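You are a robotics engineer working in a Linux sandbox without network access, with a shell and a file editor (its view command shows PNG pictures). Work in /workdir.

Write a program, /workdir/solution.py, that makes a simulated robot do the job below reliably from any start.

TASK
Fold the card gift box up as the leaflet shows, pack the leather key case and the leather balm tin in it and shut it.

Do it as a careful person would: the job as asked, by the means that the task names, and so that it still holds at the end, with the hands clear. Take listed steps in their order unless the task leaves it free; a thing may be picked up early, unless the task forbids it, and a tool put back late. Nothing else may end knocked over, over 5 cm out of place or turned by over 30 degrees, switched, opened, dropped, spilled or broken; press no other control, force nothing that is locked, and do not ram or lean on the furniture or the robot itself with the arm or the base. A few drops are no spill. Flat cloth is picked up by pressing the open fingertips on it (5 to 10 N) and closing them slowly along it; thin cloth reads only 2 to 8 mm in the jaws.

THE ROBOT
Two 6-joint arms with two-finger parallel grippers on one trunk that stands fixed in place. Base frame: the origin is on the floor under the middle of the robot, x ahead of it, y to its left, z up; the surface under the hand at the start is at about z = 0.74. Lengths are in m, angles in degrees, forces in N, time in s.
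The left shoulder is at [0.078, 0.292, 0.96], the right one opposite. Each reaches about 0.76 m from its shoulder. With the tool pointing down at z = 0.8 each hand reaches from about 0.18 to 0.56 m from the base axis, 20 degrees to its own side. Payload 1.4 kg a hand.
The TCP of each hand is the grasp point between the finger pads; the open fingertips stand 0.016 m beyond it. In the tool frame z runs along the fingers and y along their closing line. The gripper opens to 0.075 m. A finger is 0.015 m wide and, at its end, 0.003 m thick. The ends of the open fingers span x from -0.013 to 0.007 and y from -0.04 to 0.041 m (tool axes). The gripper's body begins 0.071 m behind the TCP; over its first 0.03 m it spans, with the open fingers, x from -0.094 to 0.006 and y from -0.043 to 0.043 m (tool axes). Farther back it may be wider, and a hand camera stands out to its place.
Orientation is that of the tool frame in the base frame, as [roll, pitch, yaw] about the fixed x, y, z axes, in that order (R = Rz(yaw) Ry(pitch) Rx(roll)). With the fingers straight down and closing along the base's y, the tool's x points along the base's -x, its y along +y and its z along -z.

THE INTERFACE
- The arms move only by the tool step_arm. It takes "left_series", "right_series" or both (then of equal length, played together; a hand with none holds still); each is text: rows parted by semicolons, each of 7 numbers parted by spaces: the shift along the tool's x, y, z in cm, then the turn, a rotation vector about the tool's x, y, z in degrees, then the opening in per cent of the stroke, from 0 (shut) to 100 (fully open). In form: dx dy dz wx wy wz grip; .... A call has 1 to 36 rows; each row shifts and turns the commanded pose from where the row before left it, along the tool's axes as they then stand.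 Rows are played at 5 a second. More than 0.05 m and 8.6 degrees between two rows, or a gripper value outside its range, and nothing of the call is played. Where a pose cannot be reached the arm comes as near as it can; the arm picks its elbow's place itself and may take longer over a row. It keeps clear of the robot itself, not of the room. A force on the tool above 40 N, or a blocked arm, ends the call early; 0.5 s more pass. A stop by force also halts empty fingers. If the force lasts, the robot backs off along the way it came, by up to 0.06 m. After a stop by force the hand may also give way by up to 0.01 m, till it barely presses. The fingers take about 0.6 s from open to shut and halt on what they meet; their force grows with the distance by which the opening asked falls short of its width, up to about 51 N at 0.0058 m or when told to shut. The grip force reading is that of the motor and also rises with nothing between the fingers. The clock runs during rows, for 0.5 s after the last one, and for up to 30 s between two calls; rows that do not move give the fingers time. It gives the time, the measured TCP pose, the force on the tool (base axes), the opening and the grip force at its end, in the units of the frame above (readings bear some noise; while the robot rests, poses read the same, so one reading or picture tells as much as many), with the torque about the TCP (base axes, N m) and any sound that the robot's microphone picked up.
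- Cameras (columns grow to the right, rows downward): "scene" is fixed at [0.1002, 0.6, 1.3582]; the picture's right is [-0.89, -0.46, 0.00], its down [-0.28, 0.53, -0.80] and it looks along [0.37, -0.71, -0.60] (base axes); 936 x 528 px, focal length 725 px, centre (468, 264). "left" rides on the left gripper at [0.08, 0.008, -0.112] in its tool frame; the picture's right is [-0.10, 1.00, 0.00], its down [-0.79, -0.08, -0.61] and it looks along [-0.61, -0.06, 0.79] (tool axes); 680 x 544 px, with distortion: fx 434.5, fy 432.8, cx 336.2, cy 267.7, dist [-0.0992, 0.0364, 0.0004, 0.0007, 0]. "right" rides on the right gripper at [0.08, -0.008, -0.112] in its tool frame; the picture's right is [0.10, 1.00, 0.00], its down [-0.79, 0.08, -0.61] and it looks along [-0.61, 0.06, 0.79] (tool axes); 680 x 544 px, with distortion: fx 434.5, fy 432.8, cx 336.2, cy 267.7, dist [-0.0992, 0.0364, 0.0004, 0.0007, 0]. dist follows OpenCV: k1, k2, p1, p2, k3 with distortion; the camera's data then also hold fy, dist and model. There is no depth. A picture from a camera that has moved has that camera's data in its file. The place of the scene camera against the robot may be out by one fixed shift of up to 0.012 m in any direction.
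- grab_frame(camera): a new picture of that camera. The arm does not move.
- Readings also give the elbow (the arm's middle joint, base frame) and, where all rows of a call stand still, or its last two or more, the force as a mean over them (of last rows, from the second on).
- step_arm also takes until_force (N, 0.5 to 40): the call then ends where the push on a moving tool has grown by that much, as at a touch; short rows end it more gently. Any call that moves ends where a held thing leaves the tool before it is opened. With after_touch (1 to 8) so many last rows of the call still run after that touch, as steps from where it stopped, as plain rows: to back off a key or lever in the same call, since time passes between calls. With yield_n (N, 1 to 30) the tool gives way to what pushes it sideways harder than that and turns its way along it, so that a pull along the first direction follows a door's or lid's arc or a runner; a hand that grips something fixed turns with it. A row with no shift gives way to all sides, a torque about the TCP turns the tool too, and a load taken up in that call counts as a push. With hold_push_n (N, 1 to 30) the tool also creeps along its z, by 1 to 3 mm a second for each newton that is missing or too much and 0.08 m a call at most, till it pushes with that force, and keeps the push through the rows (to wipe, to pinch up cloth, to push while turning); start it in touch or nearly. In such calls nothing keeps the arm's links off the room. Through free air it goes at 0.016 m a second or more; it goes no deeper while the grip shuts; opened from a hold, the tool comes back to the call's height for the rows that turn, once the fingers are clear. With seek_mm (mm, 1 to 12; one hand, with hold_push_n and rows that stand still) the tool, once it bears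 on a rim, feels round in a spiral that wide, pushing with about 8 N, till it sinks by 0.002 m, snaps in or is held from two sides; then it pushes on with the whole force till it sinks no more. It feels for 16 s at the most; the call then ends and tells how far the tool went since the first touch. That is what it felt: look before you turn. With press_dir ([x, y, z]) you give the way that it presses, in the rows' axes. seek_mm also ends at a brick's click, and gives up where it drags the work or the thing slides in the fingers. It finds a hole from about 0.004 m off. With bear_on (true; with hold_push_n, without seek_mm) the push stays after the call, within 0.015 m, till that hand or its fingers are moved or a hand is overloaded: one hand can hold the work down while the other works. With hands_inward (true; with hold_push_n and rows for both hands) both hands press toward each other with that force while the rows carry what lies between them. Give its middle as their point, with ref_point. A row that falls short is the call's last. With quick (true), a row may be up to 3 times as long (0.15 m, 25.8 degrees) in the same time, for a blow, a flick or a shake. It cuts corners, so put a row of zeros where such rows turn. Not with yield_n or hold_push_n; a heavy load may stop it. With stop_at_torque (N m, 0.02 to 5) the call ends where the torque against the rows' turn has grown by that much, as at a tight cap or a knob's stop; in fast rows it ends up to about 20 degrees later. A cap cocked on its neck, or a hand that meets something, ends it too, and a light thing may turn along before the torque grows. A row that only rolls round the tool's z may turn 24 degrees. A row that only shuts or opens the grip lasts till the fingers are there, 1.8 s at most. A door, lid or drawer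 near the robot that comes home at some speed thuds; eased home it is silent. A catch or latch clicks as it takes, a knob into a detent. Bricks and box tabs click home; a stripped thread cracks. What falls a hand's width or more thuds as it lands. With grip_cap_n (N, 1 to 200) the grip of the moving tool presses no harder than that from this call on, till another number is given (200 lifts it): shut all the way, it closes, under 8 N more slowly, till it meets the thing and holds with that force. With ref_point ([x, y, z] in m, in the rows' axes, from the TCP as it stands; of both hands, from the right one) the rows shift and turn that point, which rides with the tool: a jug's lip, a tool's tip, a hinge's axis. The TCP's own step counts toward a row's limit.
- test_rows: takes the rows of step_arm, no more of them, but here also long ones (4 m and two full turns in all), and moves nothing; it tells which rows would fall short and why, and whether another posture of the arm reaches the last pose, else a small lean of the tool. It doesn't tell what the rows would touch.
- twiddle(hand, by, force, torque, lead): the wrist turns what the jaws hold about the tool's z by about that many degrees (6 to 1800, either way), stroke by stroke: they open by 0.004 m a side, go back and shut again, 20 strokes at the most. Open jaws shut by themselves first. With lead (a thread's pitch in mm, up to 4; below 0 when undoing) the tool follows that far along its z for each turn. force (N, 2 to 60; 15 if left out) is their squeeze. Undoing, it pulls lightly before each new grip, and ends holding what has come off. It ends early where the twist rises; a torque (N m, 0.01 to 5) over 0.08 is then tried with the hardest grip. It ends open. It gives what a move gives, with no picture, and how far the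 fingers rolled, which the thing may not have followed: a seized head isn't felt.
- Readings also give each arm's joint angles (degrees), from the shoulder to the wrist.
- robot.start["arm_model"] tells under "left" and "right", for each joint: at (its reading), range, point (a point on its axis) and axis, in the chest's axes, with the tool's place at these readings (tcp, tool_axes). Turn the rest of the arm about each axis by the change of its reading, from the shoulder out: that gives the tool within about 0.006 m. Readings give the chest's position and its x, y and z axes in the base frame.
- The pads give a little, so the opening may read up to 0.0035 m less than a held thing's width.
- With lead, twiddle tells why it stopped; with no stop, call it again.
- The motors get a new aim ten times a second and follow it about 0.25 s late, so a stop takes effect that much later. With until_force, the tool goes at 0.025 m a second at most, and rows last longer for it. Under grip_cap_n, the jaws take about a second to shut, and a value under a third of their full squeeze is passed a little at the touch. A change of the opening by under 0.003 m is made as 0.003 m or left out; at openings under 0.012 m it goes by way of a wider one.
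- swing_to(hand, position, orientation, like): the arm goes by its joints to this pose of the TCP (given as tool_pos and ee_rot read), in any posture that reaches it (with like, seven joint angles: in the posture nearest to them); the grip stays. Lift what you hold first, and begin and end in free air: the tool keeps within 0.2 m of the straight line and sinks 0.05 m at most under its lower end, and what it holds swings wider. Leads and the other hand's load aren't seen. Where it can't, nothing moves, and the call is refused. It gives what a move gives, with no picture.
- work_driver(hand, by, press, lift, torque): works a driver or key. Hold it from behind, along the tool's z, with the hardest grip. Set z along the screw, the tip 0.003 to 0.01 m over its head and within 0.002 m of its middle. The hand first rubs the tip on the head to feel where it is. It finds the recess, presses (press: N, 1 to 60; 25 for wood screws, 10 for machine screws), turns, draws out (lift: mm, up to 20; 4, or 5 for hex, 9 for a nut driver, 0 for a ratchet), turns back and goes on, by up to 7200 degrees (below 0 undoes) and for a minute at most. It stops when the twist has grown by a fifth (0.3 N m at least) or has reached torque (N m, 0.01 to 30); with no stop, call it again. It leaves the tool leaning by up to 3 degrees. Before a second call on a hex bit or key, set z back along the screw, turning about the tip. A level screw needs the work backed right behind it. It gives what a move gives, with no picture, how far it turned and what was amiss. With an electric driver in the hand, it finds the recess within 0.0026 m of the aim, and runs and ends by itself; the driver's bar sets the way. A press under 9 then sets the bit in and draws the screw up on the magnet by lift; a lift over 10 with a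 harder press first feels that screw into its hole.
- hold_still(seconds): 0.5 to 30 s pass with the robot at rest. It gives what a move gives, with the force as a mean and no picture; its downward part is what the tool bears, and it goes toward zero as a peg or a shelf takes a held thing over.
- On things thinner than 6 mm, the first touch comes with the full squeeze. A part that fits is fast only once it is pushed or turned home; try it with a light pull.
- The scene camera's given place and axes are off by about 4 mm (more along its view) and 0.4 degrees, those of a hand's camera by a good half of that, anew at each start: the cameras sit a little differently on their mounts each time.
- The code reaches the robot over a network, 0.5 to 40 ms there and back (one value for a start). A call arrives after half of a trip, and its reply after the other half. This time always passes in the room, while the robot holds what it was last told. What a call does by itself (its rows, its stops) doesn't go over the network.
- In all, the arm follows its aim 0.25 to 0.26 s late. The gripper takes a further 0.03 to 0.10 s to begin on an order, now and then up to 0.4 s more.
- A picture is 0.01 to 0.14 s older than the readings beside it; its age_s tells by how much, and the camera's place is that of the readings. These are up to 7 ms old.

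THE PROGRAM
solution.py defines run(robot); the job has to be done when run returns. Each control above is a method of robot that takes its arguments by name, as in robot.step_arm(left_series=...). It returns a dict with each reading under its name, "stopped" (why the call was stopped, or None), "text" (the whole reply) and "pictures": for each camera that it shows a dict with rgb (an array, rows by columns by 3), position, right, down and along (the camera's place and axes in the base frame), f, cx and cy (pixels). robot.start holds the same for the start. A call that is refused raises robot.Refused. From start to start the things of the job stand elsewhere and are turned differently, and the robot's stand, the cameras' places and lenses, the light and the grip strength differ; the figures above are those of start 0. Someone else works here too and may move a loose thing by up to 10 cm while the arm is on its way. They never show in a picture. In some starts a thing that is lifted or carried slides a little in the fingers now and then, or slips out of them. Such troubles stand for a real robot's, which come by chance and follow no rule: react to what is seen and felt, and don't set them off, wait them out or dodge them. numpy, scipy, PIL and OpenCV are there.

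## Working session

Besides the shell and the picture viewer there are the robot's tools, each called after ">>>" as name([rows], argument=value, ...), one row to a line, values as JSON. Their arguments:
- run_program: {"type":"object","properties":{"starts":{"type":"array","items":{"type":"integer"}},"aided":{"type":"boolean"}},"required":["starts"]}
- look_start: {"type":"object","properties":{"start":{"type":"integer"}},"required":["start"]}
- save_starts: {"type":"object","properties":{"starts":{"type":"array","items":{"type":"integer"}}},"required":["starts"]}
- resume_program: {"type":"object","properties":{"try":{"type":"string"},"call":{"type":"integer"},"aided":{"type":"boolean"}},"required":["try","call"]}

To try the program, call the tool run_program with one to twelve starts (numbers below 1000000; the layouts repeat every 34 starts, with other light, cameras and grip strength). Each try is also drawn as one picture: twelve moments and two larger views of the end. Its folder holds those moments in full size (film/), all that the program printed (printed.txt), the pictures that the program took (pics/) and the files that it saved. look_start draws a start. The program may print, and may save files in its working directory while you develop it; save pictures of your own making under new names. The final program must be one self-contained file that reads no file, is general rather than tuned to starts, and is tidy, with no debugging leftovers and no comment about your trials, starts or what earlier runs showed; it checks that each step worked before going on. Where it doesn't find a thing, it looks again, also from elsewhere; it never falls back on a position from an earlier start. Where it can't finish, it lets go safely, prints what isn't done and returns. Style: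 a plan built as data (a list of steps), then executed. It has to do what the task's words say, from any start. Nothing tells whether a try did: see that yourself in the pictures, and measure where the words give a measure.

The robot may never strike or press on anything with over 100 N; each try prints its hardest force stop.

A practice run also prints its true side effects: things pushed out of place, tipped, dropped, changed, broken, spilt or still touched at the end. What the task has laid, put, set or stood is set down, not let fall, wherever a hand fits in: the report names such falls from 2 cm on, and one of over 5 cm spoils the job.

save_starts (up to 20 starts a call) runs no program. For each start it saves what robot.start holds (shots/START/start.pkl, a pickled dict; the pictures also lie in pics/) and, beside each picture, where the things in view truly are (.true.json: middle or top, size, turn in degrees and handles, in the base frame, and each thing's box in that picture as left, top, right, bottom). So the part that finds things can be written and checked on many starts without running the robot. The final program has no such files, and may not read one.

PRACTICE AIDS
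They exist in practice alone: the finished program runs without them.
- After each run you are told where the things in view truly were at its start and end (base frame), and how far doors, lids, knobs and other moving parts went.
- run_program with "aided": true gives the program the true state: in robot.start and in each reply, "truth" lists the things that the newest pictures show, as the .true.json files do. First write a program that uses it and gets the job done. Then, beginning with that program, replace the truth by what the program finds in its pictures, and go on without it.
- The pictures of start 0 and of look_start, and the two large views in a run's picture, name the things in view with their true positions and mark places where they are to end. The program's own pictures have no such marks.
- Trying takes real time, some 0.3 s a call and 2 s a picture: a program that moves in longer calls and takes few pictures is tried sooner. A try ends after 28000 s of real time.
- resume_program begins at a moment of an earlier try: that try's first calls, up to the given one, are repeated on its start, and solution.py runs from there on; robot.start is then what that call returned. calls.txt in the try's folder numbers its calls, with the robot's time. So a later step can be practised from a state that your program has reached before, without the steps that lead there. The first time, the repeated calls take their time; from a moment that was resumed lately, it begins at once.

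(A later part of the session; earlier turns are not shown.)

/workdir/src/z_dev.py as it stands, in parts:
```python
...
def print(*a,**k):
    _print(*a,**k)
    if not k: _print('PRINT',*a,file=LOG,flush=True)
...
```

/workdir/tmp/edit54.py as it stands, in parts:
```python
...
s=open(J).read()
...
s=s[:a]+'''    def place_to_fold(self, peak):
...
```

View /workdir/tmp/s174.png

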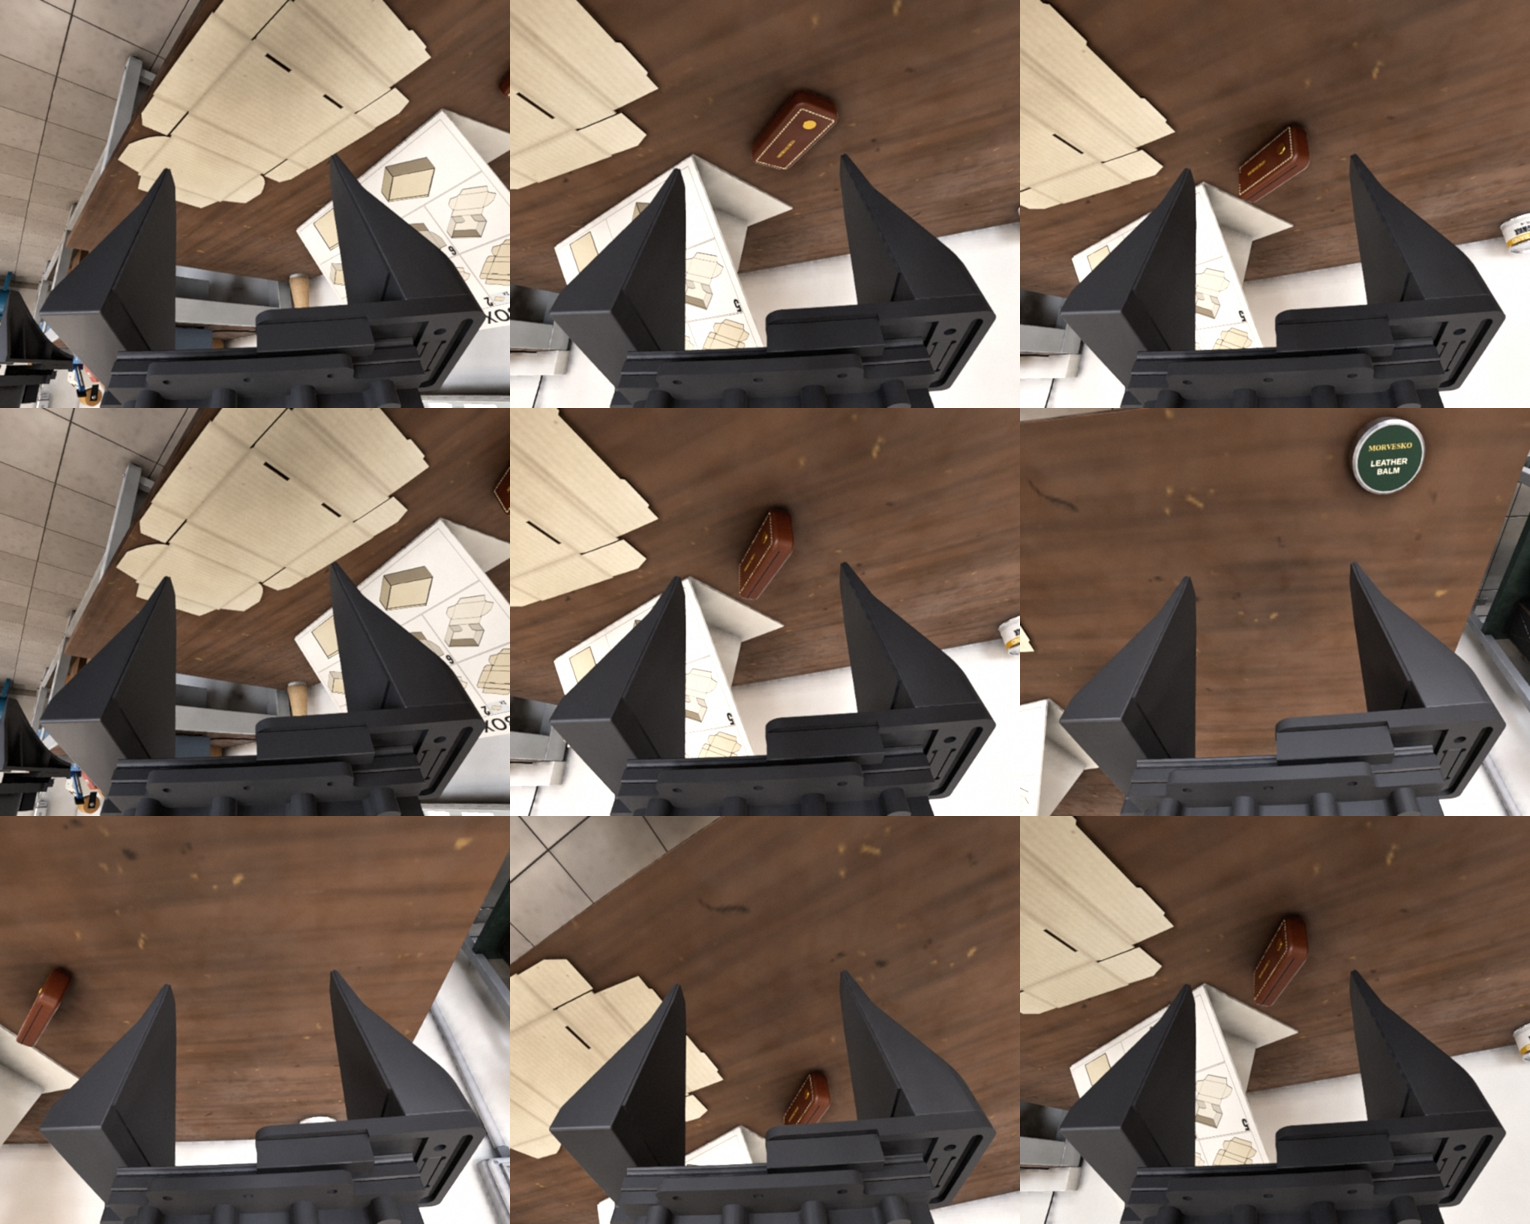

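```bash
cd /workdir && cat > tmp/expo.py <<'E'
from PIL import Image
import glob,numpy as np,os
rows=[]
for d in glob.glob('shots/*')+glob.glob('runs/*_start*'):
    for side in ('right','left','scene'):
        p=d+'/pics/000_%s.png'%side
        if os.path.exists(p):
            a=np.asarray(Image.open(p).convert('RGB').reduce(4)).astype(float)
            rows.append((a.mean(),d,side,(a.min(2)>250).mean()))
rows.sort(reverse=True)
print(len(rows),len({r[1].split('start')[-1].split('/')[-1] for r in rows}))
for r in rows[:8]+rows[-5:]: print('%.0f %s %s sat %.2f'%r)
E
python3 tmp/expo.py; sed -n 80,253p src/d_see.py; grep -n "def around" -A14 src/g_meet.py; grep -n "def clearance" -A12 src/h_job.py
```

```text
558 115
244 shots/201 right sat 0.57
244 runs/059_start201 right sat 0.57
140 shots/311 scene sat 0.01
140 runs/056_start92 scene sat 0.00
140 runs/057_start104 scene sat 0.00
139 runs/059_start189 scene sat 0.00
134 shots/13 scene sat 0.00
134 runs/054_start13 scene sat 0.00
63 runs/054_start30 left sat 0.00
63 runs/057_start119 left sat 0.00
59 shots/302 left sat 0.00
57 shots/15 left sat 0.00
57 runs/054_start15 left sat 0.00
        for part in parts:
            points = filled(part)
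            ahead = points[carry(inv(self.camera), points)[:, 2] > 15]
            if len(ahead) > 2:
                cv2.fillConvexPoly(mask, cv2.convexHull(self.project(ahead).clip(-5000, 5000).astype(np.int32)), 1)
        self.hidden |= cv2.dilate(mask, np.ones((2 * margin + 1,) * 2, np.uint8))


def sample(image, pixels, outside=None):
    pixels = pixels.astype(np.float32)
    if outside is None:
        return cv2.remap(image, pixels[..., 0], pixels[..., 1], cv2.INTER_LINEAR, borderMode=cv2.BORDER_REPLICATE)
    return cv2.remap(image, pixels[..., 0], pixels[..., 1], cv2.INTER_NEAREST, borderValue=outside)


def nearest_edges(image, hidden, pixels, normals, reach, falling, least):
    """Looks along each normal for an edge; where falling is set, only for one from bright to dark."""
    steps = np.arange(-reach - 2, reach + 3)
    line = pixels[:, None] + steps[None, :, None] * normals[:, None]
    values, masked = sample(image, line), sample(hidden, line, 1)[:, 1:-1] > 0
    slope = values[:, :-2] - values[:, 2:]
    slope = np.where(falling[:, None], slope, np.abs(slope))
    peak = (slope[:, 1:-1] >= slope[:, :-2]) & (slope[:, 1:-1] > slope[:, 2:]) & ~masked[:, 1:-1]
    score = np.where(peak, np.minimum(slope[:, 1:-1], 2.5 * least[:, None]) * (1 - 0.5 * np.abs(steps[2:-2]) / reach), 0)
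    row, best = np.arange(len(pixels)), score.argmax(1) + 1
    a, b, c = slope[row, best - 1], slope[row, best], slope[row, best + 1]
    offset = steps[1:-1][best] + 0.5 * (a - c) / np.minimum(a - 2 * b + c, -1e-6)
    return offset, (score.max(1) > 0) & (b > least) & ~masked[:, reach + 1]


def outline_points(outline, spacing=4.0):
    """Points along a polygon that runs counterclockwise, and their outward normals."""
    corners, points, normals = np.array(outline, float), [], []
    for a, b in zip(corners, np.roll(corners, -1, 0)):
        length, along = norm(b - a), unit(b - a)
        if length >= 4:
            for run in np.linspace(1.5, length - 1.5, max(2, int(length / spacing))):
                points.append([*(a + along * run), 0])
                normals.append([along[1], -along[0], 0])
    return np.array(points), np.array(normals)


def rim_points():
    rims = [(name, panel.outline) for name, panel in PANELS.items()] + [('base', slot) for slot in SLOTS]
    found = [outline_points(outline) for _, outline in rims]
    owner = np.concatenate([[list(PANELS).index(name)] * len(points) for (name, _), (points, _) in zip(rims, found)])
    in_slot = np.arange(len(owner)) >= sum(len(points) for points, _ in found[:len(PANELS)])
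    return np.vstack([points for points, _ in found]), np.vstack([normals for _, normals in found]), owner, in_slot


RIM, RIM_NORMAL, RIM_OWNER, IN_SLOT = rim_points()
HULLS = [outline_points(cv2.convexHull(np.float32(panel.outline))[:, 0], 1000) for panel in PANELS.values()]


def ranges_to_card(box, origin, rays):
    """How far each ray goes to each panel."""
    ranges = []
    for T, (points, normals) in zip(box.panels().values(), HULLS):
        start, ways = carry(inv(T), origin), rays @ T[:3, :3]
        nearest = np.full(len(rays), np.inf)
        for face in (-CARD / 2, CARD / 2):
            far = (face - start[2]) / np.where(np.abs(ways[:, 2]) < 1e-6, 1e-6, ways[:, 2])
            inside = ((start + far[:, None] * ways) @ normals.T < (points * normals).sum(1)).all(1) & (far > 0)
            nearest = np.where(inside, np.minimum(nearest, far), nearest)
        ranges.append(nearest)
    return np.array(ranges)


Edges = namedtuple('Edges', 'owner local pixels normals bare')


def place_points(box, owner, local):
    T = np.array(list(box.panels().values()))[owner]
    return np.einsum('nij,nj->ni', T[:, :3, :3], local) + T[:, :3, 3]


def visible_edges(view, box, camera, clear=2.0):
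    """The box's outlines as a camera would see them; bare marks those with no card behind them."""
    eye = camera[:3, 3]
    eyes = np.array([carry(inv(T), eye) for T in box.panels().values()])[RIM_OWNER] - RIM
    rim_shows = ((eyes * RIM_NORMAL).sum(1) > 0) & ~IN_SLOT
    level = np.sign(eyes[:, 2:]) * np.where(rim_shows, -1, 1)[:, None] * Z
    local = RIM + level * CARD / 2
    along = np.cross(Z, RIM_NORMAL)
    across = unit(np.cross(eyes, along))
    across *= np.sign((across * (RIM_NORMAL + level * ~IN_SLOT[:, None])).sum(1, keepdims=True))
    points = place_points(box, RIM_OWNER, local)
    distance = norm(points - eye, axis=1)
    beside = place_points(box, RIM_OWNER, local + across * (clear * distance / view.focal[0])[:, None])
    ranges = ranges_to_card(box, eye, unit(beside - eye))
    ranges[RIM_OWNER, np.arange(len(RIM))] = np.inf
    behind = ranges.min(0) - distance
    pixels = view.project(points, camera)
    tangents = view.project(place_points(box, RIM_OWNER, local + along), camera) - pixels
    normals = unit(tangents[:, ::-1] * (1, -1))
    normals *= np.sign((normals * (view.project(beside, camera) - pixels)).sum(1, keepdims=True))
    shown = (behind > 14) & (sample(view.hidden, pixels[None], 1)[0] == 0) & (carry(inv(camera), points)[:, 2] > 40)
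    return Edges(RIM_OWNER[shown], local[shown], pixels[shown], normals[shown], np.isinf(behind[shown]))


Fit = namedtuple('Fit', 'box camera share scatter')


def fit_box(view, box, place_spread, camera_spread, angle_spreads, reaches):
    """Moves the box, its creases and the camera, each within its spread, till the box's edges meet the picture's.

    share tells how many of the edges that should show were met; scatter is the covariance of
    the box's place (3), the camera's (6) and the creases.
    """
    names = list(angle_spreads)
    spread = np.array([place_spread[0]] * 2 + [place_spread[1]] + [camera_spread[0]] * 3 + [camera_spread[1]] * 3
                      + list(angle_spreads.values()), float)

    def state(x):
        place = box.place @ shift(x[0], x[1]) @ turn(Z, x[2])
        return (box.at(place).bent({name: box.angles[name] + by for name, by in zip(names, x[9:])}),
                view.camera @ twist(x[3:9]))

    x, image = np.zeros(len(spread)), view.light / max(np.percentile(view.light, 85), 20)
    for reach in reaches:
        now, camera = state(x)
        edges = visible_edges(view, now, camera, 2.0 if reach < 6 else 8.0)
        if len(edges.owner) < 30:
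            return Fit(box, view.camera, 0.0, np.diag(spread**2))
        offset, found = nearest_edges(image, view.hidden, edges.pixels, edges.normals, reach, edges.bare,
                                      np.where(edges.bare, 0.1, 0.04))
        slopes = []
        for step in np.eye(len(x)) * 0.01:
            moved, eye = state(x + step)
            pixels = view.project(place_points(moved, edges.owner, edges.local), eye)
            slopes.append(((pixels - edges.pixels) * edges.normals).sum(1) / 0.01)
        slopes, change = np.array(slopes).T, np.zeros(len(x))
        trust = found * np.where(edges.bare, 1.0, 0.25) / (0.4 * reach)**2
        for tight in (0.6, 0.6, 0.3, 0.2, 0.2, 0.2):
            weight = trust / (1 + ((offset - slopes @ change) / (reach * tight))**2)
            normal = slopes.T @ (slopes * weight[:, None]) + np.diag(spread**-2)
            change = np.linalg.solve(normal, slopes.T @ (weight * offset) - x / spread**2)
        x = x + change
    met = found & (np.abs(offset - slopes @ change) < 1.5)
    return Fit(*state(x), met[edges.bare].sum() / max(edges.bare.sum(), 60), inv(normal))


def lens_offset(views, side, gap):
    """How far the camera sits off its given place, from where the fingers show in all its views."""
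    points, along = [], []
    for mirror in ((1, 1, 1), (1, -1, 1)):
        for a, b, count in FINGER_EDGES:
            points += list((np.linspace(a, b, count) + (0, gap / 2, 0)) * mirror)
            along += [unit(np.subtract(b, a)) * mirror] * count
    points, along = np.array(points), np.array(along)
    middles = np.outer(np.sign(points[:, 1]), (0, gap / 2 + 1, 0)) - 15 * Z
    view, red = views[0], np.percentile([view.rgb[..., 0] for view in views], 85, axis=0)
    image = -0.7 * np.log(cv2.GaussianBlur(red.astype(np.float32), (0, 0), 0.8) + 25)
    moved, everywhere = np.zeros(3), np.ones(len(points), bool)
    for reach in (28, 16, 8, 4, 3):
        camera = pose(moved) @ lens_mount(side)
        pixels = view.project(points, camera)
        normals = unit((view.project(points + 0.1 * along, camera) - pixels)[:, ::-1] * (1, -1))
        normals *= np.sign((normals * (pixels - view.project(middles, camera))).sum(1, keepdims=True))
        offset, found = nearest_edges(image, np.zeros_like(view.hidden), pixels, normals, reach, everywhere,
                                      0.12 * everywhere)
        if found.sum() < 20:
            return np.zeros(3)
        slopes = np.array([((view.project(points - 0.01 * step, camera) - pixels) * normals).sum(1) / 0.01
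                           for step in np.eye(3)]).T
        change = np.zeros(3)
        for tight in (0.6, 0.6, 0.2, 0.2, 0.2, 0.2):
            weight = found / (1 + ((offset - slopes @ change) / (reach * tight))**2)
            change = np.linalg.solve(slopes.T @ (slopes * weight[:, None]) + np.eye(3) * (reach / 50)**2,
                                     slopes.T @ (weight * offset))
        moved = moved + change
    return moved


135:def around(place, how, lift=0.0):
136-    """The hand with its fingers around a thing: how gives its turn against the thing, its dip and its roll."""
137-    askew, dip, roll = how
138-    return hand_pose(place[:3, 3] + (5 + 5 * sin(abs(dip)) + 35 * sin(abs(roll)) + lift) * Z, yaw_of(place) + askew, dip, roll)
139-
140-
141-def rocked_back(box, degrees):
142-    """The box tipped about the back edge of its base."""
143-    return box.at(box.place @ turn(X, -degrees, np.array([0, 66.5, -CARD / 2])))
144-
145-
146-def lies_between(start, goal):
147-    """The ways in which the box lies as it slides, turns and tips from one lie to another."""
148-    middle = (0, 50, 0)
149-    spin, tilt = wrap(yaw_of(goal.place) - yaw_of(start.place)), goal.tilt - start.tilt
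534:    def clearance(self, name, T, gap=STROKE):
535-        """How far the fingertips of a hand that takes one thing stay from the other."""
536-        tips = np.vstack([filled(carry(T, finger)) for finger in hand_parts('left', gap)[:2]])
537-        return min([to_thing(other, place, tips[tips[:, 2] < TABLE + 26]).min(initial=99)
538-                    for other, place in self.things.items() if other != name], default=99)
539-
540-    def grips_on(self, name, dips=(0, 15, -15, 30, 40), rolls=(0, 10, -10)):
541-        """The ways to take a thing in which the fingers stay clear of the other one."""
542-        askews = (0, 30, -30, 60, -60, 90) if name == 'balm tin' else (0, 15, -15, 28, -28)
543-        grips = [(askew + flip, dip, roll) for dip in dips for roll in rolls for askew in askews for flip in (0, 180)]
544-        return [how for how in grips if self.clearance(name, around(self.things[name], how)) > 6]
545-
546-    def draw_near(self, name):
```

```bash
cd /workdir && python3 - <<'E'
from PIL import Image
import numpy as np,cv2
d='runs/059_start201/pics/'
ims=[]
for f in ['000_right.png','003_right.png','007_right.png','010_right.png','045_right.png','069_right.png']:
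    a=np.asarray(Image.open(d+f).convert('RGB')).astype(np.float32)
    b=cv2.GaussianBlur(a[...,2],(0,0),0.8)
    print(f,np.percentile(a[:300].reshape(-1,3),[10,25,50,75,90],axis=0).tolist())
    v=255*(1-np.log1p(np.maximum(254-b,0))/np.log1p(80)).clip(0,1)
    ims.append(cv2.resize(v,(510,408),interpolation=cv2.INTER_AREA))
cv2.imwrite('tmp/s201.png',np.vstack([np.hstack(ims[:3]),np.hstack(ims[3:])]))
a=np.asarray(Image.open(d+'007_right.png').convert('RGB'))
print(a[85:125:2,250].tolist())
E
cat src/z_dev.py | head -130
```

```text
000_right.png [[253.0, 251.0, 210.0], [254.0, 254.0, 228.0], [255.0, 255.0, 253.0], [255.0, 255.0, 255.0], [255.0, 255.0, 255.0]]
003_right.png [[253.0, 252.0, 210.0], [254.0, 254.0, 228.0], [255.0, 255.0, 253.0], [255.0, 255.0, 255.0], [255.0, 255.0, 255.0]]
007_right.png [[253.0, 252.0, 210.0], [254.0, 254.0, 226.0], [255.0, 255.0, 253.0], [255.0, 255.0, 255.0], [255.0, 255.0, 255.0]]
010_right.png [[104.0, 93.0, 90.0], [253.0, 253.0, 222.0], [255.0, 255.0, 254.0], [255.0, 255.0, 255.0], [255.0, 255.0, 255.0]]
045_right.png [[253.0, 240.0, 197.0], [254.0, 254.0, 219.0], [255.0, 255.0, 253.0], [255.0, 255.0, 255.0], [255.0, 255.0, 255.0]]
069_right.png [[253.0, 252.0, 207.0], [254.0, 254.0, 222.0], [255.0, 255.0, 246.0], [255.0, 255.0, 255.0], [255.0, 255.0, 255.0]]
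[[255, 255, 211], [255, 255, 212], [254, 254, 211], [255, 255, 214], [255, 255, 214], [255, 255, 212], [252, 252, 202], [255, 255, 200], [255, 254, 199], [255, 255, 199], [255, 244, 191], [254, 220, 173], [237, 192, 156], [255, 255, 245], [255, 255, 255], [254, 255, 255], [254, 254, 253], [254, 254, 254], [255, 255, 254], [255, 255, 255]]


# ================================================================ development only
import pickle, sys, os, time, traceback
np.set_printoptions(precision=1, suppress=True, linewidth=200)
LOG=open('log.txt','w')
def log(*a): print(*a,file=LOG,flush=True)
_print=print
def print(*a,**k):
    _print(*a,**k)
    if not k: _print('PRINT',*a,file=LOG,flush=True)
TRUE={'front':'front wall','top':'wall top','inner':'inner wall','back':'back wall','lid':'lid','flap':'lid flap'}
for _k,_w in(('+','right'),('-','left')): TRUE.update({'side'+_k:_w+' side','front ear'+_k:_w+' front ear','back ear'+_k:_w+' back ear','wing'+_k:_w+' lid wing'})
SHORT={n:(''.join(w[0] for w in n.split())+n[-1] if ' ' in n else n[0]+n[-1] if n[-1] in '+-' else n[:2]) for n in TRUE}
class Spy:
    def __init__(s,robot):
        s.robot=robot;s.calls=0;s.truth={};s.fresh={};s.start=robot.start;s.Refused=robot.Refused;s.t=0;s.take(robot.start);s.gauge=np.eye(4);s.shown={}
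    def take(s,r):
        if 'truth' in r:
            s.fresh={t['name'].replace('card gift box ',''):t for t in r['truth']};s.truth.update(s.fresh)
        s.t=r.get('t',s.t)
    def __getattr__(s,n):
        def f(**k):
            r=getattr(s.robot,n)(**k);s.calls+=1;s.take(r)
            if n=='step_arm' and r['stopped']: log('   STOP',s.calls,r['stopped'][:150])
            if n!='grab_frame':
                for line in r['text'].split('\n'):
                    if any(w in line.lower() for w in('click','thud','sound','short','crack','heard','reach')): log('   TEXT',s.calls,line[:200])
            return r
        return f
def true_box(spy):
    T=spy.truth;b=T['card gift box'];A={n:T[t]['now'] for n,t in TRUE.items() if t in T}
    if b['tilt']>25 and A.get('back',0)>20 and 'lid' in T and T['lid']['pivot'][2]<.748:
        N=[n for n in('back','lid','flap','wing+','wing-') if TRUE[n] in spy.fresh] or['back','lid']
        P=np.array([T[TRUE[n]]['pivot'][:2] for n in N])*1000;Q=np.array([{'lid':(0,117.6),'wing+':(82,179.3),'wing-':(-82,179.3)}.get(n,PANELS[n].hinge) for n in N],float)
        ax=T[TRUE[N[0]]]['axis'];y0=bearing(*ax[:2])+{'wing+':90,'wing-':-90}.get(N[0],0);p,q=P-P.mean(0),Q-Q.mean(0)
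        yaw=bearing((p*q).sum()+3000*cos(y0),(q[:,0]*p[:,1]-q[:,1]*p[:,0]).sum()+3000*sin(y0))
        return Box(spy.gauge@box_at(*(P.mean(0)-turn(Z,yaw)[:2,:2]@Q.mean(0)),yaw),A,'back')
    P=[np.array(b['centre'][:2])*1000];Q=[(0,0)]
    for n in('side+','side-','front','back'):
        t=spy.fresh.get(TRUE[n])
        if t and 'card gift box' in spy.fresh: P.append(np.array(t['pivot'][:2])*1000);Q.append(PANELS[n].hinge)
    P,Q=np.array(P),np.array(Q,float);p,q=P-P.mean(0),Q-Q.mean(0)
    yaw=bearing((p*q).sum()+3000*cos(b['yaw']),(q[:,0]*p[:,1]-q[:,1]*p[:,0]).sum()+3000*sin(b['yaw']))
    c=P.mean(0)-turn(Z,yaw)[:2,:2]@Q.mean(0)
    return Box(spy.gauge@box_at(*c,yaw),A)
def true_thing(spy,n):
    t=spy.truth.get('leather '+n);return t and spy.gauge@pose(np.array(t['centre'])*1000)@turn(Z,t['yaw'])
def aided(spy): return 'card gift box' in spy.truth
def where(box): return '%.0f %.0f %.0f%s'%(*box.place[:2,3],yaw_of(box.place)%360,'B'*(box.resting=='back'))
def angs(box,names): return ' '.join('%s=%.0f'%(SHORT[n],box.angles[n]) for n in names)
def v3(v): return '[%s]'%' '.join('%.0f'%x for x in np.round(v)+0)
def caller():
    f=sys._getframe(2);return '%s:%d'%(f.f_code.co_name,f.f_lineno-f.f_code.co_firstlineno)
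def note(tag,*arms):
    spy=JOB.rig.robot
    if not aided(spy) and JOB.box is None: return
    t=true_box(spy) if aided(spy) else JOB.box;B=inv(t.place);b=spy.truth.get('card gift box',{})
    ch=[n for n,a in t.angles.items() if abs(a-spy.shown.get(n,0))>1.5];spy.shown.update({n:t.angles[n] for n in ch})
    log(' ',spy.calls,tag,*['%s%s a%s F%s g%.1f/%.0f'%(a.side[0].upper(),v3(carry(B,a.pose[:3,3])),v3(B[:3,:3]@(a.aim.pose-a.pose)[:3,3]),v3(B[:3,:3]@a.force),a.gap,a.squeeze) for a in arms],'|',where(t),angs(t,ch),'tilt%s'%b['tilt'] if b.get('tilt') else '')
_play=Rig.play
def _logged(self,*ways,**o):
    c=caller()
    try: return _play(self,*ways,**o)
    finally:
        if c.split(':')[0] not in('park','hover','settle','overview','survey'): note(c,*[w.arm for w in ways])
Rig.play=_logged
_find_thing=find_thing
def find_thing(view,name,table,height=0.0):
    s,P=_find_thing(view,name,table,height);spy=JOB.rig.robot;T=true_thing(spy,name)
    if caller().startswith('find'): log(' ',spy.calls,'find',name,'%.2f'%s,v3(P[:2,3]),'%.0f'%yaw_of(P),*([] if T is None else['err',v3((P-T)[:2,3]),'%.0f'%(wrap(2*(yaw_of(P)-yaw_of(T)))/2*(name[0]=='k')),'z%.0f'%T[2,3]]))
    return s,P
_track=track_box
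def track_box(view,sil,box,spread,creases):
    fit=_track(view,sil,box,spread,creases);spy=JOB.rig.robot;b=fit;extra=[]
    if aided(spy):
        t=true_box(spy);m=(0,190*(t.resting=='back'),0);extra=['| err',v3(carry(inv(t.place)@b.place,m)[:2]-m[:2]),'%.1f'%wrap(yaw_of(b.place)-yaw_of(t.place)),angs(t,creases),'m%.3f'%sil.misfit(t),'B'*(t.resting=='back')]
    log(' ',spy.calls,'look',view.stance.arm.side[0].upper(),'m%.3f s%.0f'%(sil.misfit(b),sil.score(b)),where(b),angs(b,creases),*extra)
    return fit
class Dev(Job):
    def view(self,arm):
        v=Job.view(self,arm);spy=self.rig.robot
        os.makedirs('views',exist_ok=True);t=true_box(spy) if aided(spy) else None
        pickle.dump(dict(view={k:x for k,x in v.__dict__.items() if k not in('light','stance','pale','redness')},true=t and(t.place,t.angles,t.resting),prior=(self.box.place,dict(self.box.angles),self.box.resting) if self.box else None,table=self.table and tuple(self.table),things=dict(self.things)),open('views/%03d.pkl'%spy.calls,'wb'))
        return v
    def calibrate(self,sights,overview):
        miss=Job.calibrate(self,sights,overview);spy=self.rig.robot;extra=[]
        if aided(spy):
            spy.gauge=np.eye(4);spy.gauge=self.box.place@inv(true_box(spy).place);extra=['gauge',v3((self.box.place-inv(spy.gauge)@self.box.place)[:2,3]),'%.1f'%yaw_of(spy.gauge)]
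        log(' ',spy.calls,'calibrated',len(sights),'miss %.2f'%miss,where(self.box),'table',v3([*self.table[:2],*self.table.leaflet[:2,3],yaw_of(self.table.leaflet)]),'line %.0f'%self.line,*extra,'lens',self.left.lens,self.right.lens)
        return miss
    def choose(self,arm,options,poses_for,beside=(),enough=12.0):
        o,r=self.roomiest(arm,options,poses_for,beside,enough);c=caller()
        if not c.startswith('hover') or r<12: log('   chose',c,arm.side[0].upper(),re.sub(r'np.\w+\(|(\.\d+\)?)','',str(o)).replace('\n','')[:40],'room %.0f'%r)
        if r<-2*min(self.attempt,3): raise Failure('the %s hand cannot reach there'%arm.side)
        return o
    def carry_out(self,step):
        save(step.what);return Job.carry_out(self,step)
def plain(o):
    if isinstance(o,Box): return('BOX',o.place,o.angles,o.resting)
    if isinstance(o,Table): return('TABLE',*o)
    return o
def save(tag):
    spy=JOB.rig.robot
    d=dict(arms={s:dict(a.__dict__,aim=tuple(a.aim)) for s,a in JOB.rig.arms.items()},job={k:plain(v) for k,v in JOB.__dict__.items() if k not in('rig','left','right')},calls=spy.calls,truth=spy.truth,gauge=spy.gauge,what=tag)
    pickle.dump(d,open('state_%d.pkl'%spy.calls,'wb'));log('STEP',tag,'call',spy.calls,'t=%.0f'%spy.t,time.strftime('%H:%M:%S'))
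def begin(robot,run_dir=None,call=None):
    global JOB
    spy=Spy(robot);JOB=Dev(spy);JOB.first=0
    if run_dir:
        d=pickle.load(open('/workdir/runs/%s/state_%d.pkl'%(run_dir,call),'rb'))
        for s,a in d['arms'].items(): JOB.rig.arms[s].__dict__.update(a,aim=Aim(*a['aim']))
        for k,v in d['job'].items():
            if k in('left','right'): continue
            if isinstance(v,tuple) and len(v) and isinstance(v[0],str): v=Box(*v[1:]) if v[0]=='BOX' else Table(*v[1:]) if v[0]=='TABLE' else v
            setattr(JOB,k,v)
        spy.calls=d['calls'];spy.truth=d['truth']|spy.truth;spy.gauge=d.get('gauge',np.eye(4))
        JOB.first=next((i for i,s in enumerate(PLAN) if s.what==d.get('what')),0)
    return JOB
def go(j,last=99):
    for step in PLAN[j.first:last]:
        if not j.carry_out(step): log('GAVE UP',step.what);return
    save('end' if last>=len(PLAN) else PLAN[last].what)
    if last>=len(PLAN): j.withdraw();log('DONE',*([angs(true_box(j.rig.robot),TRUE)] if aided(j.rig.robot) else[]))
def run(robot):
    try: experiment(robot)
    except Exception: log(traceback.format_exc())[ WARN:0@0.166] global loadsave.cpp:1063 imwrite_ Unsupported depth image for selected encoder is fallbacked to CV_8U.
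```

View /workdir/tmp/s201.png

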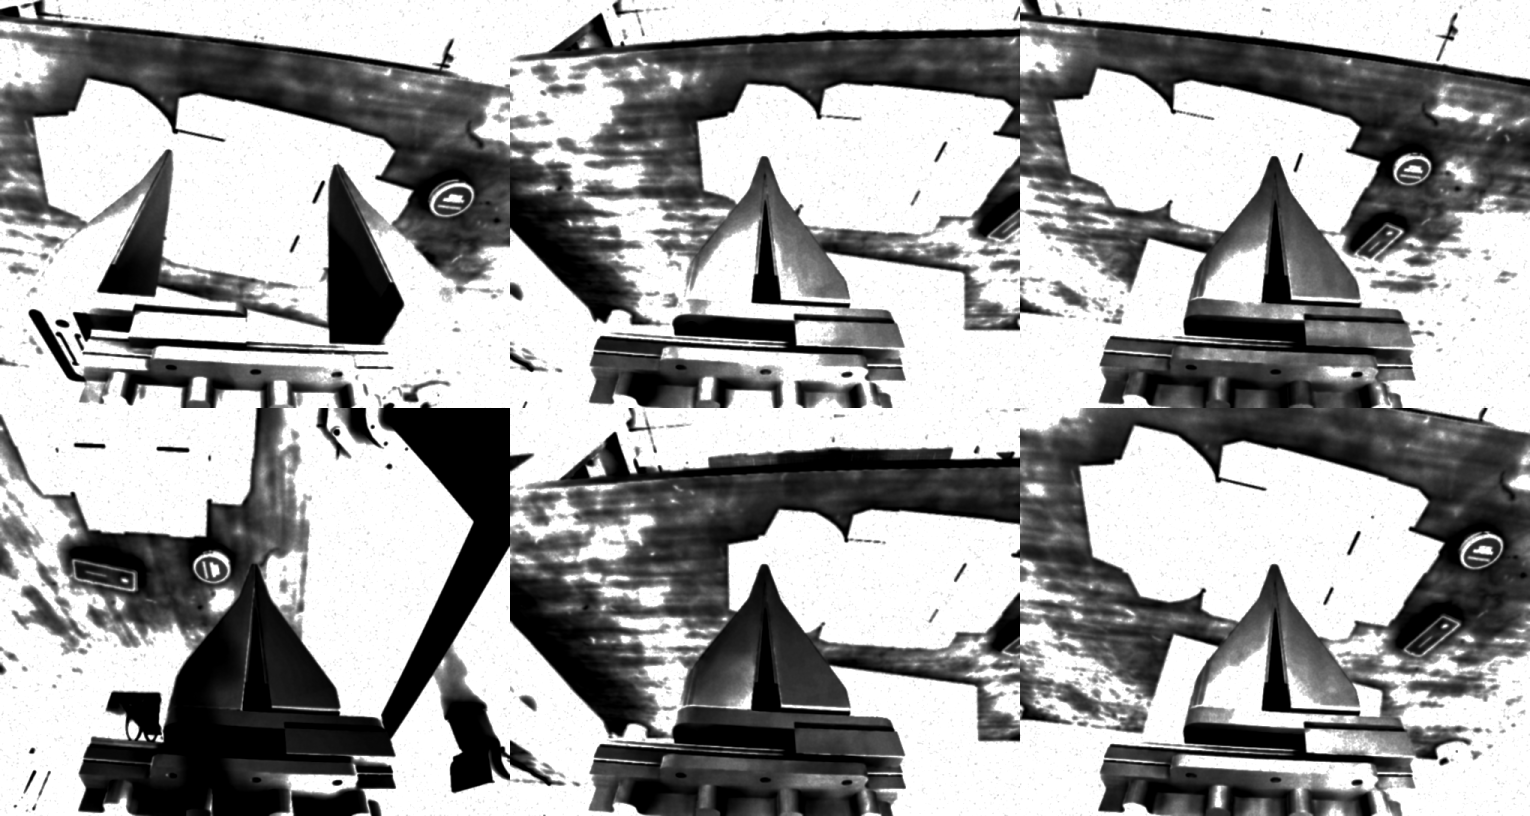

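```bash
cd /workdir && cp -r src tmp/src_059 && sed -n 95,292p src/b_arm.py; grep -n "def ramp" -A3 src/a_geo.py; grep -n "def hand_pose" -A8 src/*.py; grep -n "inspect(\|hover(\|relocate(" src/*.py | cut -c1-140
```

```text
        self.slack, self.trim = np.zeros(6), np.zeros(6)
        self.asked_gap = STROKE
        self.note(reply)
        self.told, self.adrift = self.read, False
        self.stay()

    def note(self, reply):
        self.joints = reply[self.side + '_joint angles']
        self.read = read_pose(reply, self.side)
        q = solve_joints(self.side, self.read)[0]
        self.slack = np.clip(self.slack + (q - self.q) / 0.3, -1, 1)
        self.q = q
        self.force = np.array(reply.get(self.side + '_mean force', reply[self.side + '_ft_force']))
        self.gap = reply[self.side + '_finger_gap'] * 1000
        self.squeeze = reply[self.side + '_grip_force']

    def stay(self):
        """Takes the place where the arm has stopped for its aim."""
        self.goal, self.lead = self.q, np.zeros(6)
        self.aim = Aim(self.pose_at(self.q), self.asked_gap, np.zeros(6))

    def pose_at(self, q, bend=None, flaws=None):
        flaws = self.flaws if flaws is None else flaws
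        bend = sag(self.side, q) if bend is None else bend
        return pose(flaws[12:]) @ link_poses(self.side, q + flaws[:6] + bend)[-1] @ pose(flaws[6:9] + 1.6 * X)

    @property
    def bend(self):
        return sag(self.side, self.q) + SLACK * self.slack

    @property
    def pose(self):
        return self.pose_at(self.q, self.bend)

    @property
    def lack(self):
        return apart(self.pose, self.aim.pose)[0]

    def mount(self, flaws=None):
        flaws = self.flaws if flaws is None else flaws
        return pose(self.lens) @ lens_mount(self.side) @ twist(np.r_[0, 0, 0, flaws[9:12]])

    def joints_for(self, T):
        """The readings at which the hand truly has this pose, and the margin to the joints' limits and to full stretch."""
        q, reach = solve_joints(self.side, pose(-self.flaws[12:]) @ T @ pose(-self.flaws[6:9] - 1.6 * X))
        q = q - self.flaws[:6] - sag(self.side, q)
        return q, min(0.4 * reach, (q - LIMITS[:, 0]).min(), (LIMITS[:, 1] - q).min())

    def tell(self, aim):
        """The pose to command, so that the soft joints reach the aim and exert its push."""
        q = self.joints_for(aim.pose)[0]
        self.lead = np.clip(self.lead + (q - self.goal) / 0.1, -1, 1)
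        self.trim = self.trim * np.exp(-np.abs(q - self.goal).max() / 25)
        self.goal, self.aim, self.asked_gap = q, aim, aim.gap
        links, s = link_poses(self.side, q), SIGN[self.side]
        axes = [-s * links[0][:3, 2], links[1][:3, 1], links[2][:3, 1], links[3][:3, 1],
                -s * links[4][:3, 0], -s * links[5][:3, 2]]
        torque = np.array([axis @ (np.cross(links[6][:3, 3] - link[:3, 3], aim.push[:3]) + aim.push[3:])
                           for axis, link in zip(axes, links)]) / 1000
        give = np.degrees(torque / STIFFNESS)
        give *= MOST_GIVE / max(np.hypot(give[1:4].sum(), give[4]), MOST_GIVE)
        told = q + LAG * self.lead + self.trim + give
        self.told = link_poses(self.side, np.clip(told, LIMITS[:, 0] + 0.5, LIMITS[:, 1] - 0.5))[-1]
        return self.told


class Way:
    """The aims that one hand is to go through, one to a row, built leg by leg."""

    def __init__(self, arm):
        self.arm, self.aims, self.last = arm, [], arm.aim

    def add(self, T=None, gap=None, push=None):
        """push is a force in the base frame, with or without a torque (N mm) about the fingertips."""
        push = self.last.push if push is None else np.r_[push, 0, 0, 0][:6]
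        self.last = Aim(self.last.pose if T is None else T, self.last.gap if gap is None else gap, push)
        self.aims.append(self.last)
        return self

    def to(self, T=None, gap=None, push=None, step=30.0, swivel=7.0, rows=1):
        """Goes straight to a pose, while the push changes evenly."""
        start, T = self.last, self.last.pose if T is None else T
        push = start.push if push is None else np.r_[push, 0, 0, 0][:6]
        length, angle = apart(start.pose, T)
        rows = int(np.ceil(max(length / step, angle / swivel, rows)))
        for share in np.arange(1, rows + 1) / rows:
            self.add(blend(start.pose, T, share), gap, start.push + (push - start.push) * share)
        return self

    def by(self, offset, **how):
        return self.to(pose(offset) @ self.last.pose, **how)

    def swing(self, T, gap=None, step=38.0):
        """Goes to a pose by the joints."""
        start, end = self.arm.joints_for(self.last.pose)[0], self.arm.joints_for(T)[0]
        length, angle = apart(self.last.pose, T)
        rows = int(np.ceil(max(np.abs(end - start).max() / 7, length / step, angle / 7.5, 1)))
        for share in np.arange(1, rows) / rows:
            self.add(self.arm.pose_at(start + (end - start) * share), gap, (0, 0, 0))
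        return self.add(T, gap, (0, 0, 0))

    def wait(self, rows, gap=None):
        return self.to(gap=gap, rows=rows)


class Rig:
    """The robot with its two arms."""

    def __init__(self, robot):
        self.robot = robot
        self.arms = {side: Arm(side, robot.start) for side in SIGN}
        self.left, self.right = self.arms['left'], self.arms['right']
        self.heard = ''

    def note(self, reply):
        self.heard += reply['text']
        for arm in self.arms.values():
            arm.note(reply)

    def play(self, *ways, carrying=False, **options):
        """Plays the ways together. Unless they are carrying, it goes on where the fingers lose touch with the card."""
        ways = {way.arm.side: way for way in ways}
        at = {side: arm.told for side, arm in self.arms.items()}
        stops = []
        for i in range(max(len(way.aims) for way in ways.values())):
            for way in ways.values():
                if i < len(way.aims):
                    way.arm.tell(way.aims[i])
            stops.append({side: (arm.told, arm.asked_gap) for side, arm in self.arms.items()})
        moving = list(ways)
        for _ in range(8):
            stopped, done = self.send(at, stops, moving, options)
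            for arm in self.arms.values():
                arm.adrift |= bool(stopped)
            if carrying or 'held thing' not in (stopped or ''):
                break
            at, moving = {side: arm.read for side, arm in self.arms.items()}, list(SIGN)
            stops = [stops[done]] * 2 + stops[done:]
        if stopped:
            for side, arm in self.arms.items():
                told, arm.asked_gap = stops[done][side]
                arm.told = told if stopped == 'out of reach' else arm.read
                arm.stay()
            raise Failure('the robot stopped early (%s)' % stopped)

    def send(self, at, stops, sides, options):
        """Sends the rows from one commanded pose through the stops. Returns why and at which stop it ended early."""
        rows, owners = {side: [] for side in sides}, []
        for i, stop in enumerate(stops):
            parts = max(rows_needed(side, at[side], stop[side][0]) for side in sides)
            for side in sides:
                poses = [blend(at[side], stop[side][0], k / parts) @ shift(z=-TIP_BEYOND_TCP) for k in range(parts + 1)]
                for A, B in zip(poses, poses[1:]):
                    row = np.r_[untwist(inv(A) @ B) * [.1, .1, .1, 1, 1, 1], np.clip(stop[side][1] / STROKE * 100, 0, 100)]
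                    rows[side].append(' '.join('%.4f' % v for v in row))
            owners += [i] * parts
            at = {side: stop[side][0] for side in sides}
        cuts = np.linspace(0, len(owners), int(np.ceil(len(owners) / 36)) + 1).astype(int)
        for first, last in zip(cuts, cuts[1:]):
            reply = self.robot.step_arm(**{side + '_series': '; '.join(rows[side][first:last]) for side in sides}, **options)
            self.note(reply)
            stopped = reply['stopped'] or ('out of reach' if 'out of reach' in reply['text'] else None)
            if stopped:
                row = re.search(r'row (\d+)', stopped)
                return stopped, owners[min(first + int(row[1]), last) - 1 if row else last - 1]
        return None, len(stops)

    def settle(self, *arms, within=1.0):
        """In free air: takes up what the hands still lack of their aims."""
        for _ in range(3):
            off = [arm for arm in arms if arm.lack > within]
            if not off:
                break
            for arm in off:
                if arm.lack > 18:
                    raise Failure('something is in the way of the %s hand' % arm.side)
                lack = arm.goal - arm.q
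                back = (lack * arm.lead < 0) & (np.abs(lack) > 0.08)
                arm.lead = np.where(back, np.sign(lack), arm.lead)
                arm.trim = arm.trim + np.clip(lack, -1.5, 1.5) * np.where(back, 0.5, 0.9)
            self.play(*[Way(arm).wait(2) for arm in off])

    def realign(self, arm):
        """In free air: sets the commanded pose anew, which since a stop is known only roughly."""
        if arm.adrift:
            T = arm.told @ shift(z=-TIP_BEYOND_TCP)
            orientation = [bearing(T[2, 2], T[2, 1]), bearing(np.hypot(T[0, 0], T[1, 0]), -T[2, 0]), yaw_of(T)]
            self.note(self.robot.swing_to(hand=arm.side, position=(T[:3, 3] / 1000).tolist(),
                                          orientation=[float(angle) for angle in orientation], like=list(arm.joints)))
            arm.adrift = False

    def rest(self, seconds):
        self.note(self.robot.hold_still(seconds=seconds))

    def picture(self, camera):
        return self.robot.grab_frame(camera=camera)['pictures'][camera]


40:def ramp(values, low, high):
41-    return np.clip((values - low) / (high - low), 0, 1)
42-
43-
src/a_geo.py:101:def hand_pose(tip, heading, dip=0.0, roll=0.0):
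src/a_geo.py-102-    """Fingers down at tip, the camera toward heading; dip lowers the camera, roll leans the hand to its own +y."""
src/a_geo.py-103-    return pose(tip) @ turn(Z, heading) @ turn(X, 180 + roll) @ turn(Y, -dip)
src/a_geo.py-104-
src/a_geo.py-105-
src/a_geo.py-106-def block(xs, ys, zs):
src/a_geo.py-107-    return np.array([(x, y, z) for x in xs for y in ys for z in zs], float)
src/a_geo.py-108-
src/a_geo.py-109-
src/f_job.py:145:    def hover(self, arm, point, heading=None, height=135.0):
src/f_job.py:240:            self.hover(self.left, point)
src/f_job.py:267:    def inspect(self, arm, creases=(), heading=None, doubt=12.0, alike=()):
src/f_job.py:272:        self.hover(arm, middle(), heading, 155)
src/f_job.py:274:            self.relocate(creases, arm)
src/f_job.py:275:            self.hover(arm, middle(), heading, 155)
src/f_job.py:278:    def relocate(self, creases, first):
src/f_job.py:284:                self.hover(arm, middle + reach * SIGN[arm.side] * Y, height=220)
src/h_job.py:110:                self.inspect(arm)
src/h_job.py:242:        self.inspect(arm, [name], heading, 6)
src/h_job.py:247:                self.inspect(arm, [name], heading, 6)
src/h_job.py:254:            self.inspect(arm, [name], heading)
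src/h_job.py:295:            self.hover(arm_there, carry(self.box.place, (0, 30, 0)), height=180)
src/h_job.py:297:                self.relocate((), arm_there)
src/h_job.py:341:        self.inspect(arm, SIDES + ears * (self.attempt > 0), doubt=5)
src/h_job.py:350:        self.inspect(arm, ears)
src/h_job.py:369:        self.inspect(holder)
src/h_job.py:396:        self.inspect(arm, ['front'])
src/h_job.py:444:            self.inspect(arm, FRONT, alike=[ROLLED_IN])
src/h_job.py:456:            self.inspect(arm, ['front'], alike=[ROLLED_IN])
src/h_job.py:487:        self.inspect(holder)
src/h_job.py:523:        self.inspect(arm, ['back'], doubt=8)
src/h_job.py:527:        self.inspect(self.left, ['back'], doubt=5)
src/h_job.py:529:        self.inspect(self.left, ['back'], doubt=5)
src/h_job.py:701:        self.inspect(tucker, ['back', 'lid'], doubt=5)
src/h_job.py:723:        self.inspect(tucker, ['back', 'lid'], yaw_of(self.box.place))
src/h_job.py:754:                    self.relocate(step.creases, self.left)
```

```bash
cd /workdir && ls -t dev | head -30; ls runs/059_start170/views | wc -l; grep " look " runs/059_start170/log.txt | cut -c1-150; sed -n 80,96p src/b_arm.py
```

```text
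all.py
fake.py
all2.py
brief.py
ev.py
show.py
x21.py
dry.sh
load.py
x20.py
x14.py
x13.py
x12.py
x11.py
x10.py
x9.py
x8.py
x7.py
x6.py
x3.py
x5.py
x4.py
last.sh
x1.py
x2.py
mk.sh
col.py
box0.py
k.py
e7.py
58
  66 look R m0.000 s6563 321 -49 163 s-=0 | err [-1 1] -0.2 s-=-0 m0.000 
  80 look R m0.000 s6649 323 -49 163 s-=16 | err [0 0] 0.0 s-=13 m0.000 
  88 look R m0.003 s5876 326 -50 164 s-=90 | err [0 1] 0.1 s-=87 m0.000 
  93 look R m0.000 s6718 400 -37 128 s+=1 | err [0 0] 0.1 s+=0 m0.000 
  107 look R m0.000 s6709 397 -32 129 s+=15 | err [2 -1] -0.2 s+=14 m0.000 
  117 look R m0.002 s5489 398 -36 129 s+=89 | err [2 0] 0.0 s+=86 m0.000 
  123 look L m0.000 s7684 400 78 177 s+=87 s-=89 | err [-1 -1] -0.1 s+=86 s-=86 m0.000 
  146 look L m0.000 s7347 398 78 177 fe+=82 fe-=85 | err [1 0] 0.2 fe+=89 fe-=87 m0.000 
  152 look R m0.000 s7510 399 -132 182 s+=85 s-=90 | err [-1 0] -0.0 s+=86 s-=87 m0.000 
  173 look R m0.000 s8242 397 -131 181 be+=92 be-=89 | err [0 -1] 0.0 be+=91 be-=88 m0.000 
  175 look R m0.000 s7140 397 -132 181  | err [0 0] -0.2  m0.000 
  190 look L m0.000 s6221 403 -31 180 fr=42 | err [1 0] 0.3 fr=40 m0.000 
  214 look L m0.000 s3922 406 -29 180 fr=79 | err [-1 -2] -0.4 fr=90 m0.000 
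  214 look L m0.000 s3967 405 -27 180 fr=89 | err [0 -3] -0.3 fr=90 m0.000 
  226 look L m0.000 s4833 405 -27 180  | err [0 -4] 0.0  m0.000 
  242 look R m0.000 s6072 506 86 143B ba=44 | err [0 -1] -0.1 ba=41 m0.000 B
  244 look R m0.000 s5600 505 87 143B w+=-0 | err [1 -1] 0.1 w+=0 m0.000 B
  256 look R m0.000 s5609 505 89 144B w+=18 | err [1 -2] -0.1 w+=16 m0.000 B
  269 look R m0.000 s5319 510 86 143B w+=97 | err [1 -2] -0.5 w+=94 m0.000 B
  271 look R m0.000 s5695 508 88 144B w-=0 | err [1 -2] 0.2 w-=0 m0.000 B
  285 look R m0.000 s5773 509 86 144B w-=19 | err [0 -1] 0.6 w-=16 m0.000 B
  299 look R m0.000 s5481 514 90 144B w-=100 | err [0 -4] 0.7 w-=95 m0.000 B
  302 look L m0.000 s5251 514 86 144B fl=2 | err [-1 -2] 0.1 fl=1 m0.000 B
  316 look L m0.000 s5312 515 86 144B fl=19 | err [-1 -1] 0.1 fl=17 m0.000 B
  325 look L m0.000 s5037 521 92 144B fl=61 | err [-1 -4] -0.1 fl=60 m0.000 B
  327 look L m0.000 s6038 518 91 144B ba=36 | err [-1 -1] 0.2 ba=38 m0.000 B
  332 look L m0.000 s4466 401 23 181 ba=37 | err [-1 -3] 0.3 ba=38 m0.000 
  369 look L m0.000 s3433 400 24 182 ba=36 li=1 | err [1 -3] 0.6 ba=38 li=-0 m0.000 
  386 look L m0.000 s1993 397 19 182 ba=85 li=94 | err [2 -4] 0.1 ba=88 li=94 m0.000 
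    roll, pitch, yaw = reply[side + '_ee_rot']
    return (pose(np.array(reply[side + '_tool_pos']) * 1000) @ turn(Z, yaw) @ turn(Y, pitch) @ turn(X, roll)
            @ shift(z=TIP_BEYOND_TCP))


class Arm:
    """One arm: what it reads, what it was told, and how it differs from its readings.

    flaws holds the offsets of the six joints, the fingertips, the camera's turn and the shoulder.
    """

    def __init__(self, side, reply):
        self.side = side
        self.flaws, self.lens = np.zeros(15), np.zeros(3)
        self.q = solve_joints(side, read_pose(reply, side))[0]
        self.slack, self.trim = np.zeros(6), np.zeros(6)
        self.asked_gap = STROKE
```

```bash
cd /workdir && cat dev/ev.py dev/load.py; cat dev/mk.sh
```

```text
"""ev.py RUNGLOB [reps]: the tracker on saved views, from the saved prior and from disturbed ones."""
exec(open('/workdir/dev/load.py').read())
from multiprocessing import Pool
SH={(''.join(w[0] for w in n.split())+n[-1] if ' ' in n else n[0]+n[-1] if n[-1] in '+-' else n[:2]):n for n in list(PANELS)[1:]}
def cases(pat):
    out=[]
    for d in sorted(x for p in pat.split(',') for x in glob.glob('/workdir/runs/'+p+'*')):
        seen=set()
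        for l in open(d+'/log.txt'):
            if ' look ' in l and 'err' in l:
                n=int(l.split()[0]);f='%s/views/%03d.pkl'%(d,n)
                if n in seen or not os.path.exists(f) or float(re.findall(r' m(\d\S*)',l)[-1])>.3: continue
                seen.add(n);out.append((f,[SH[s] for s in re.findall(r'(\S+)=',l.split('|')[0])]))
    return out
def one(job):
    f,creases,rep=job;v,t,p,d=loadview(f)
    if not d.get('table'): return None
    sil=Silhouette(v,Table(*d['table']),d['things']);rng=np.random.default_rng(rep)
    if rep: p=p.at(t.place@shift(*rng.normal(0,7,2))@turn(Z,rng.normal(0,2.5)),t.resting).bent({n:max(t.angles[n]+rng.normal(0,9),0) for n in creases})
    t0=time.process_time();b=track_box(v,sil,p,(10,3),dict.fromkeys(creases,12.));b=getattr(b,'box',b);t0=time.process_time()-t0
    m=np.array((0,190*(t.resting=='back'),0));e=carry(inv(t.place)@b.place,m)[:2]-m[:2]
    return f[14:-4].replace('/views/',':'),rep,e,wrap(yaw_of(b.place)-yaw_of(t.place)),{n:round(b.angles[n]-t.angles[n]) for n in creases},sil.misfit(b),t0,rim_votes(v,b).mean()
if __name__=='__main__':
    cv2.setNumThreads(1);reps=int(sys.argv[2]) if len(sys.argv)>2 else 1
    R=[r for r in Pool(2).map(one,[(f,c,k) for f,c in cases(sys.argv[1]) for k in range(reps)],1) if r]
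    bad=[r for r in R if norm(r[2])>5 or abs(r[3])>1.5 or max(map(abs,r[4].values()),default=0)>8 or r[5]>.01]
    for r in bad: print(r[0],r[1],np.round(r[2]),'%.1f'%r[3],r[4],"m%.3f q%.2f"%(r[5],r[7]))
    print(len(R),'looks',len(bad),'bad; median err %.1f, time %.1f s'%(np.median([norm(r[2]) for r in R]),np.mean([r[6] for r in R])))
import pickle,json,glob,os,sys,time
for _f in sorted(glob.glob('/workdir/src/[a-y]_*.py')): exec(compile(open(_f).read(),_f,'exec'))
np.set_printoptions(precision=2, suppress=True, linewidth=170)
def loadpic(base):
    p=json.load(open(base+'.json')); p['rgb']=cv2.imread(base+'.png')[:,:,::-1].copy(); return p
def overlay(view,box,camera=None,im=None):
    im=view.rgb[...,::-1].copy() if im is None else im
    im[(view.hidden>0)&(cv2.erode(view.hidden,np.ones((3,3),np.uint8))==0)]=(255,0,255)
    e=visible_edges(view,box,view.camera if camera is None else camera)
    for p,b in zip(e.pixels,e.bare): cv2.circle(im,tuple(int(round(v*16)) for v in p),14,(0,255,0) if b else (255,80,0),-1,cv2.LINE_AA,4)
    return im
def loadview(f):
    d=pickle.load(open(f,'rb'));w=d['view'];v=View(dict(rgb=w['rgb'],f=w['focal'][0],fy=w['focal'][1],cx=w['centre'][0]+.5,cy=w['centre'][1]+.5,dist=w['distortion']),w['camera']);v.hidden=w['hidden']
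    return v,(Box(*d['true']) if d.get('true') else None),(Box(*d['prior']) if d['prior'] else None),d
#!/bin/bash
cd /workdir; cat src/[a-y]_*.py src/z_dev.py "$@" > solution.py; python3 -m py_compile solution.py
```

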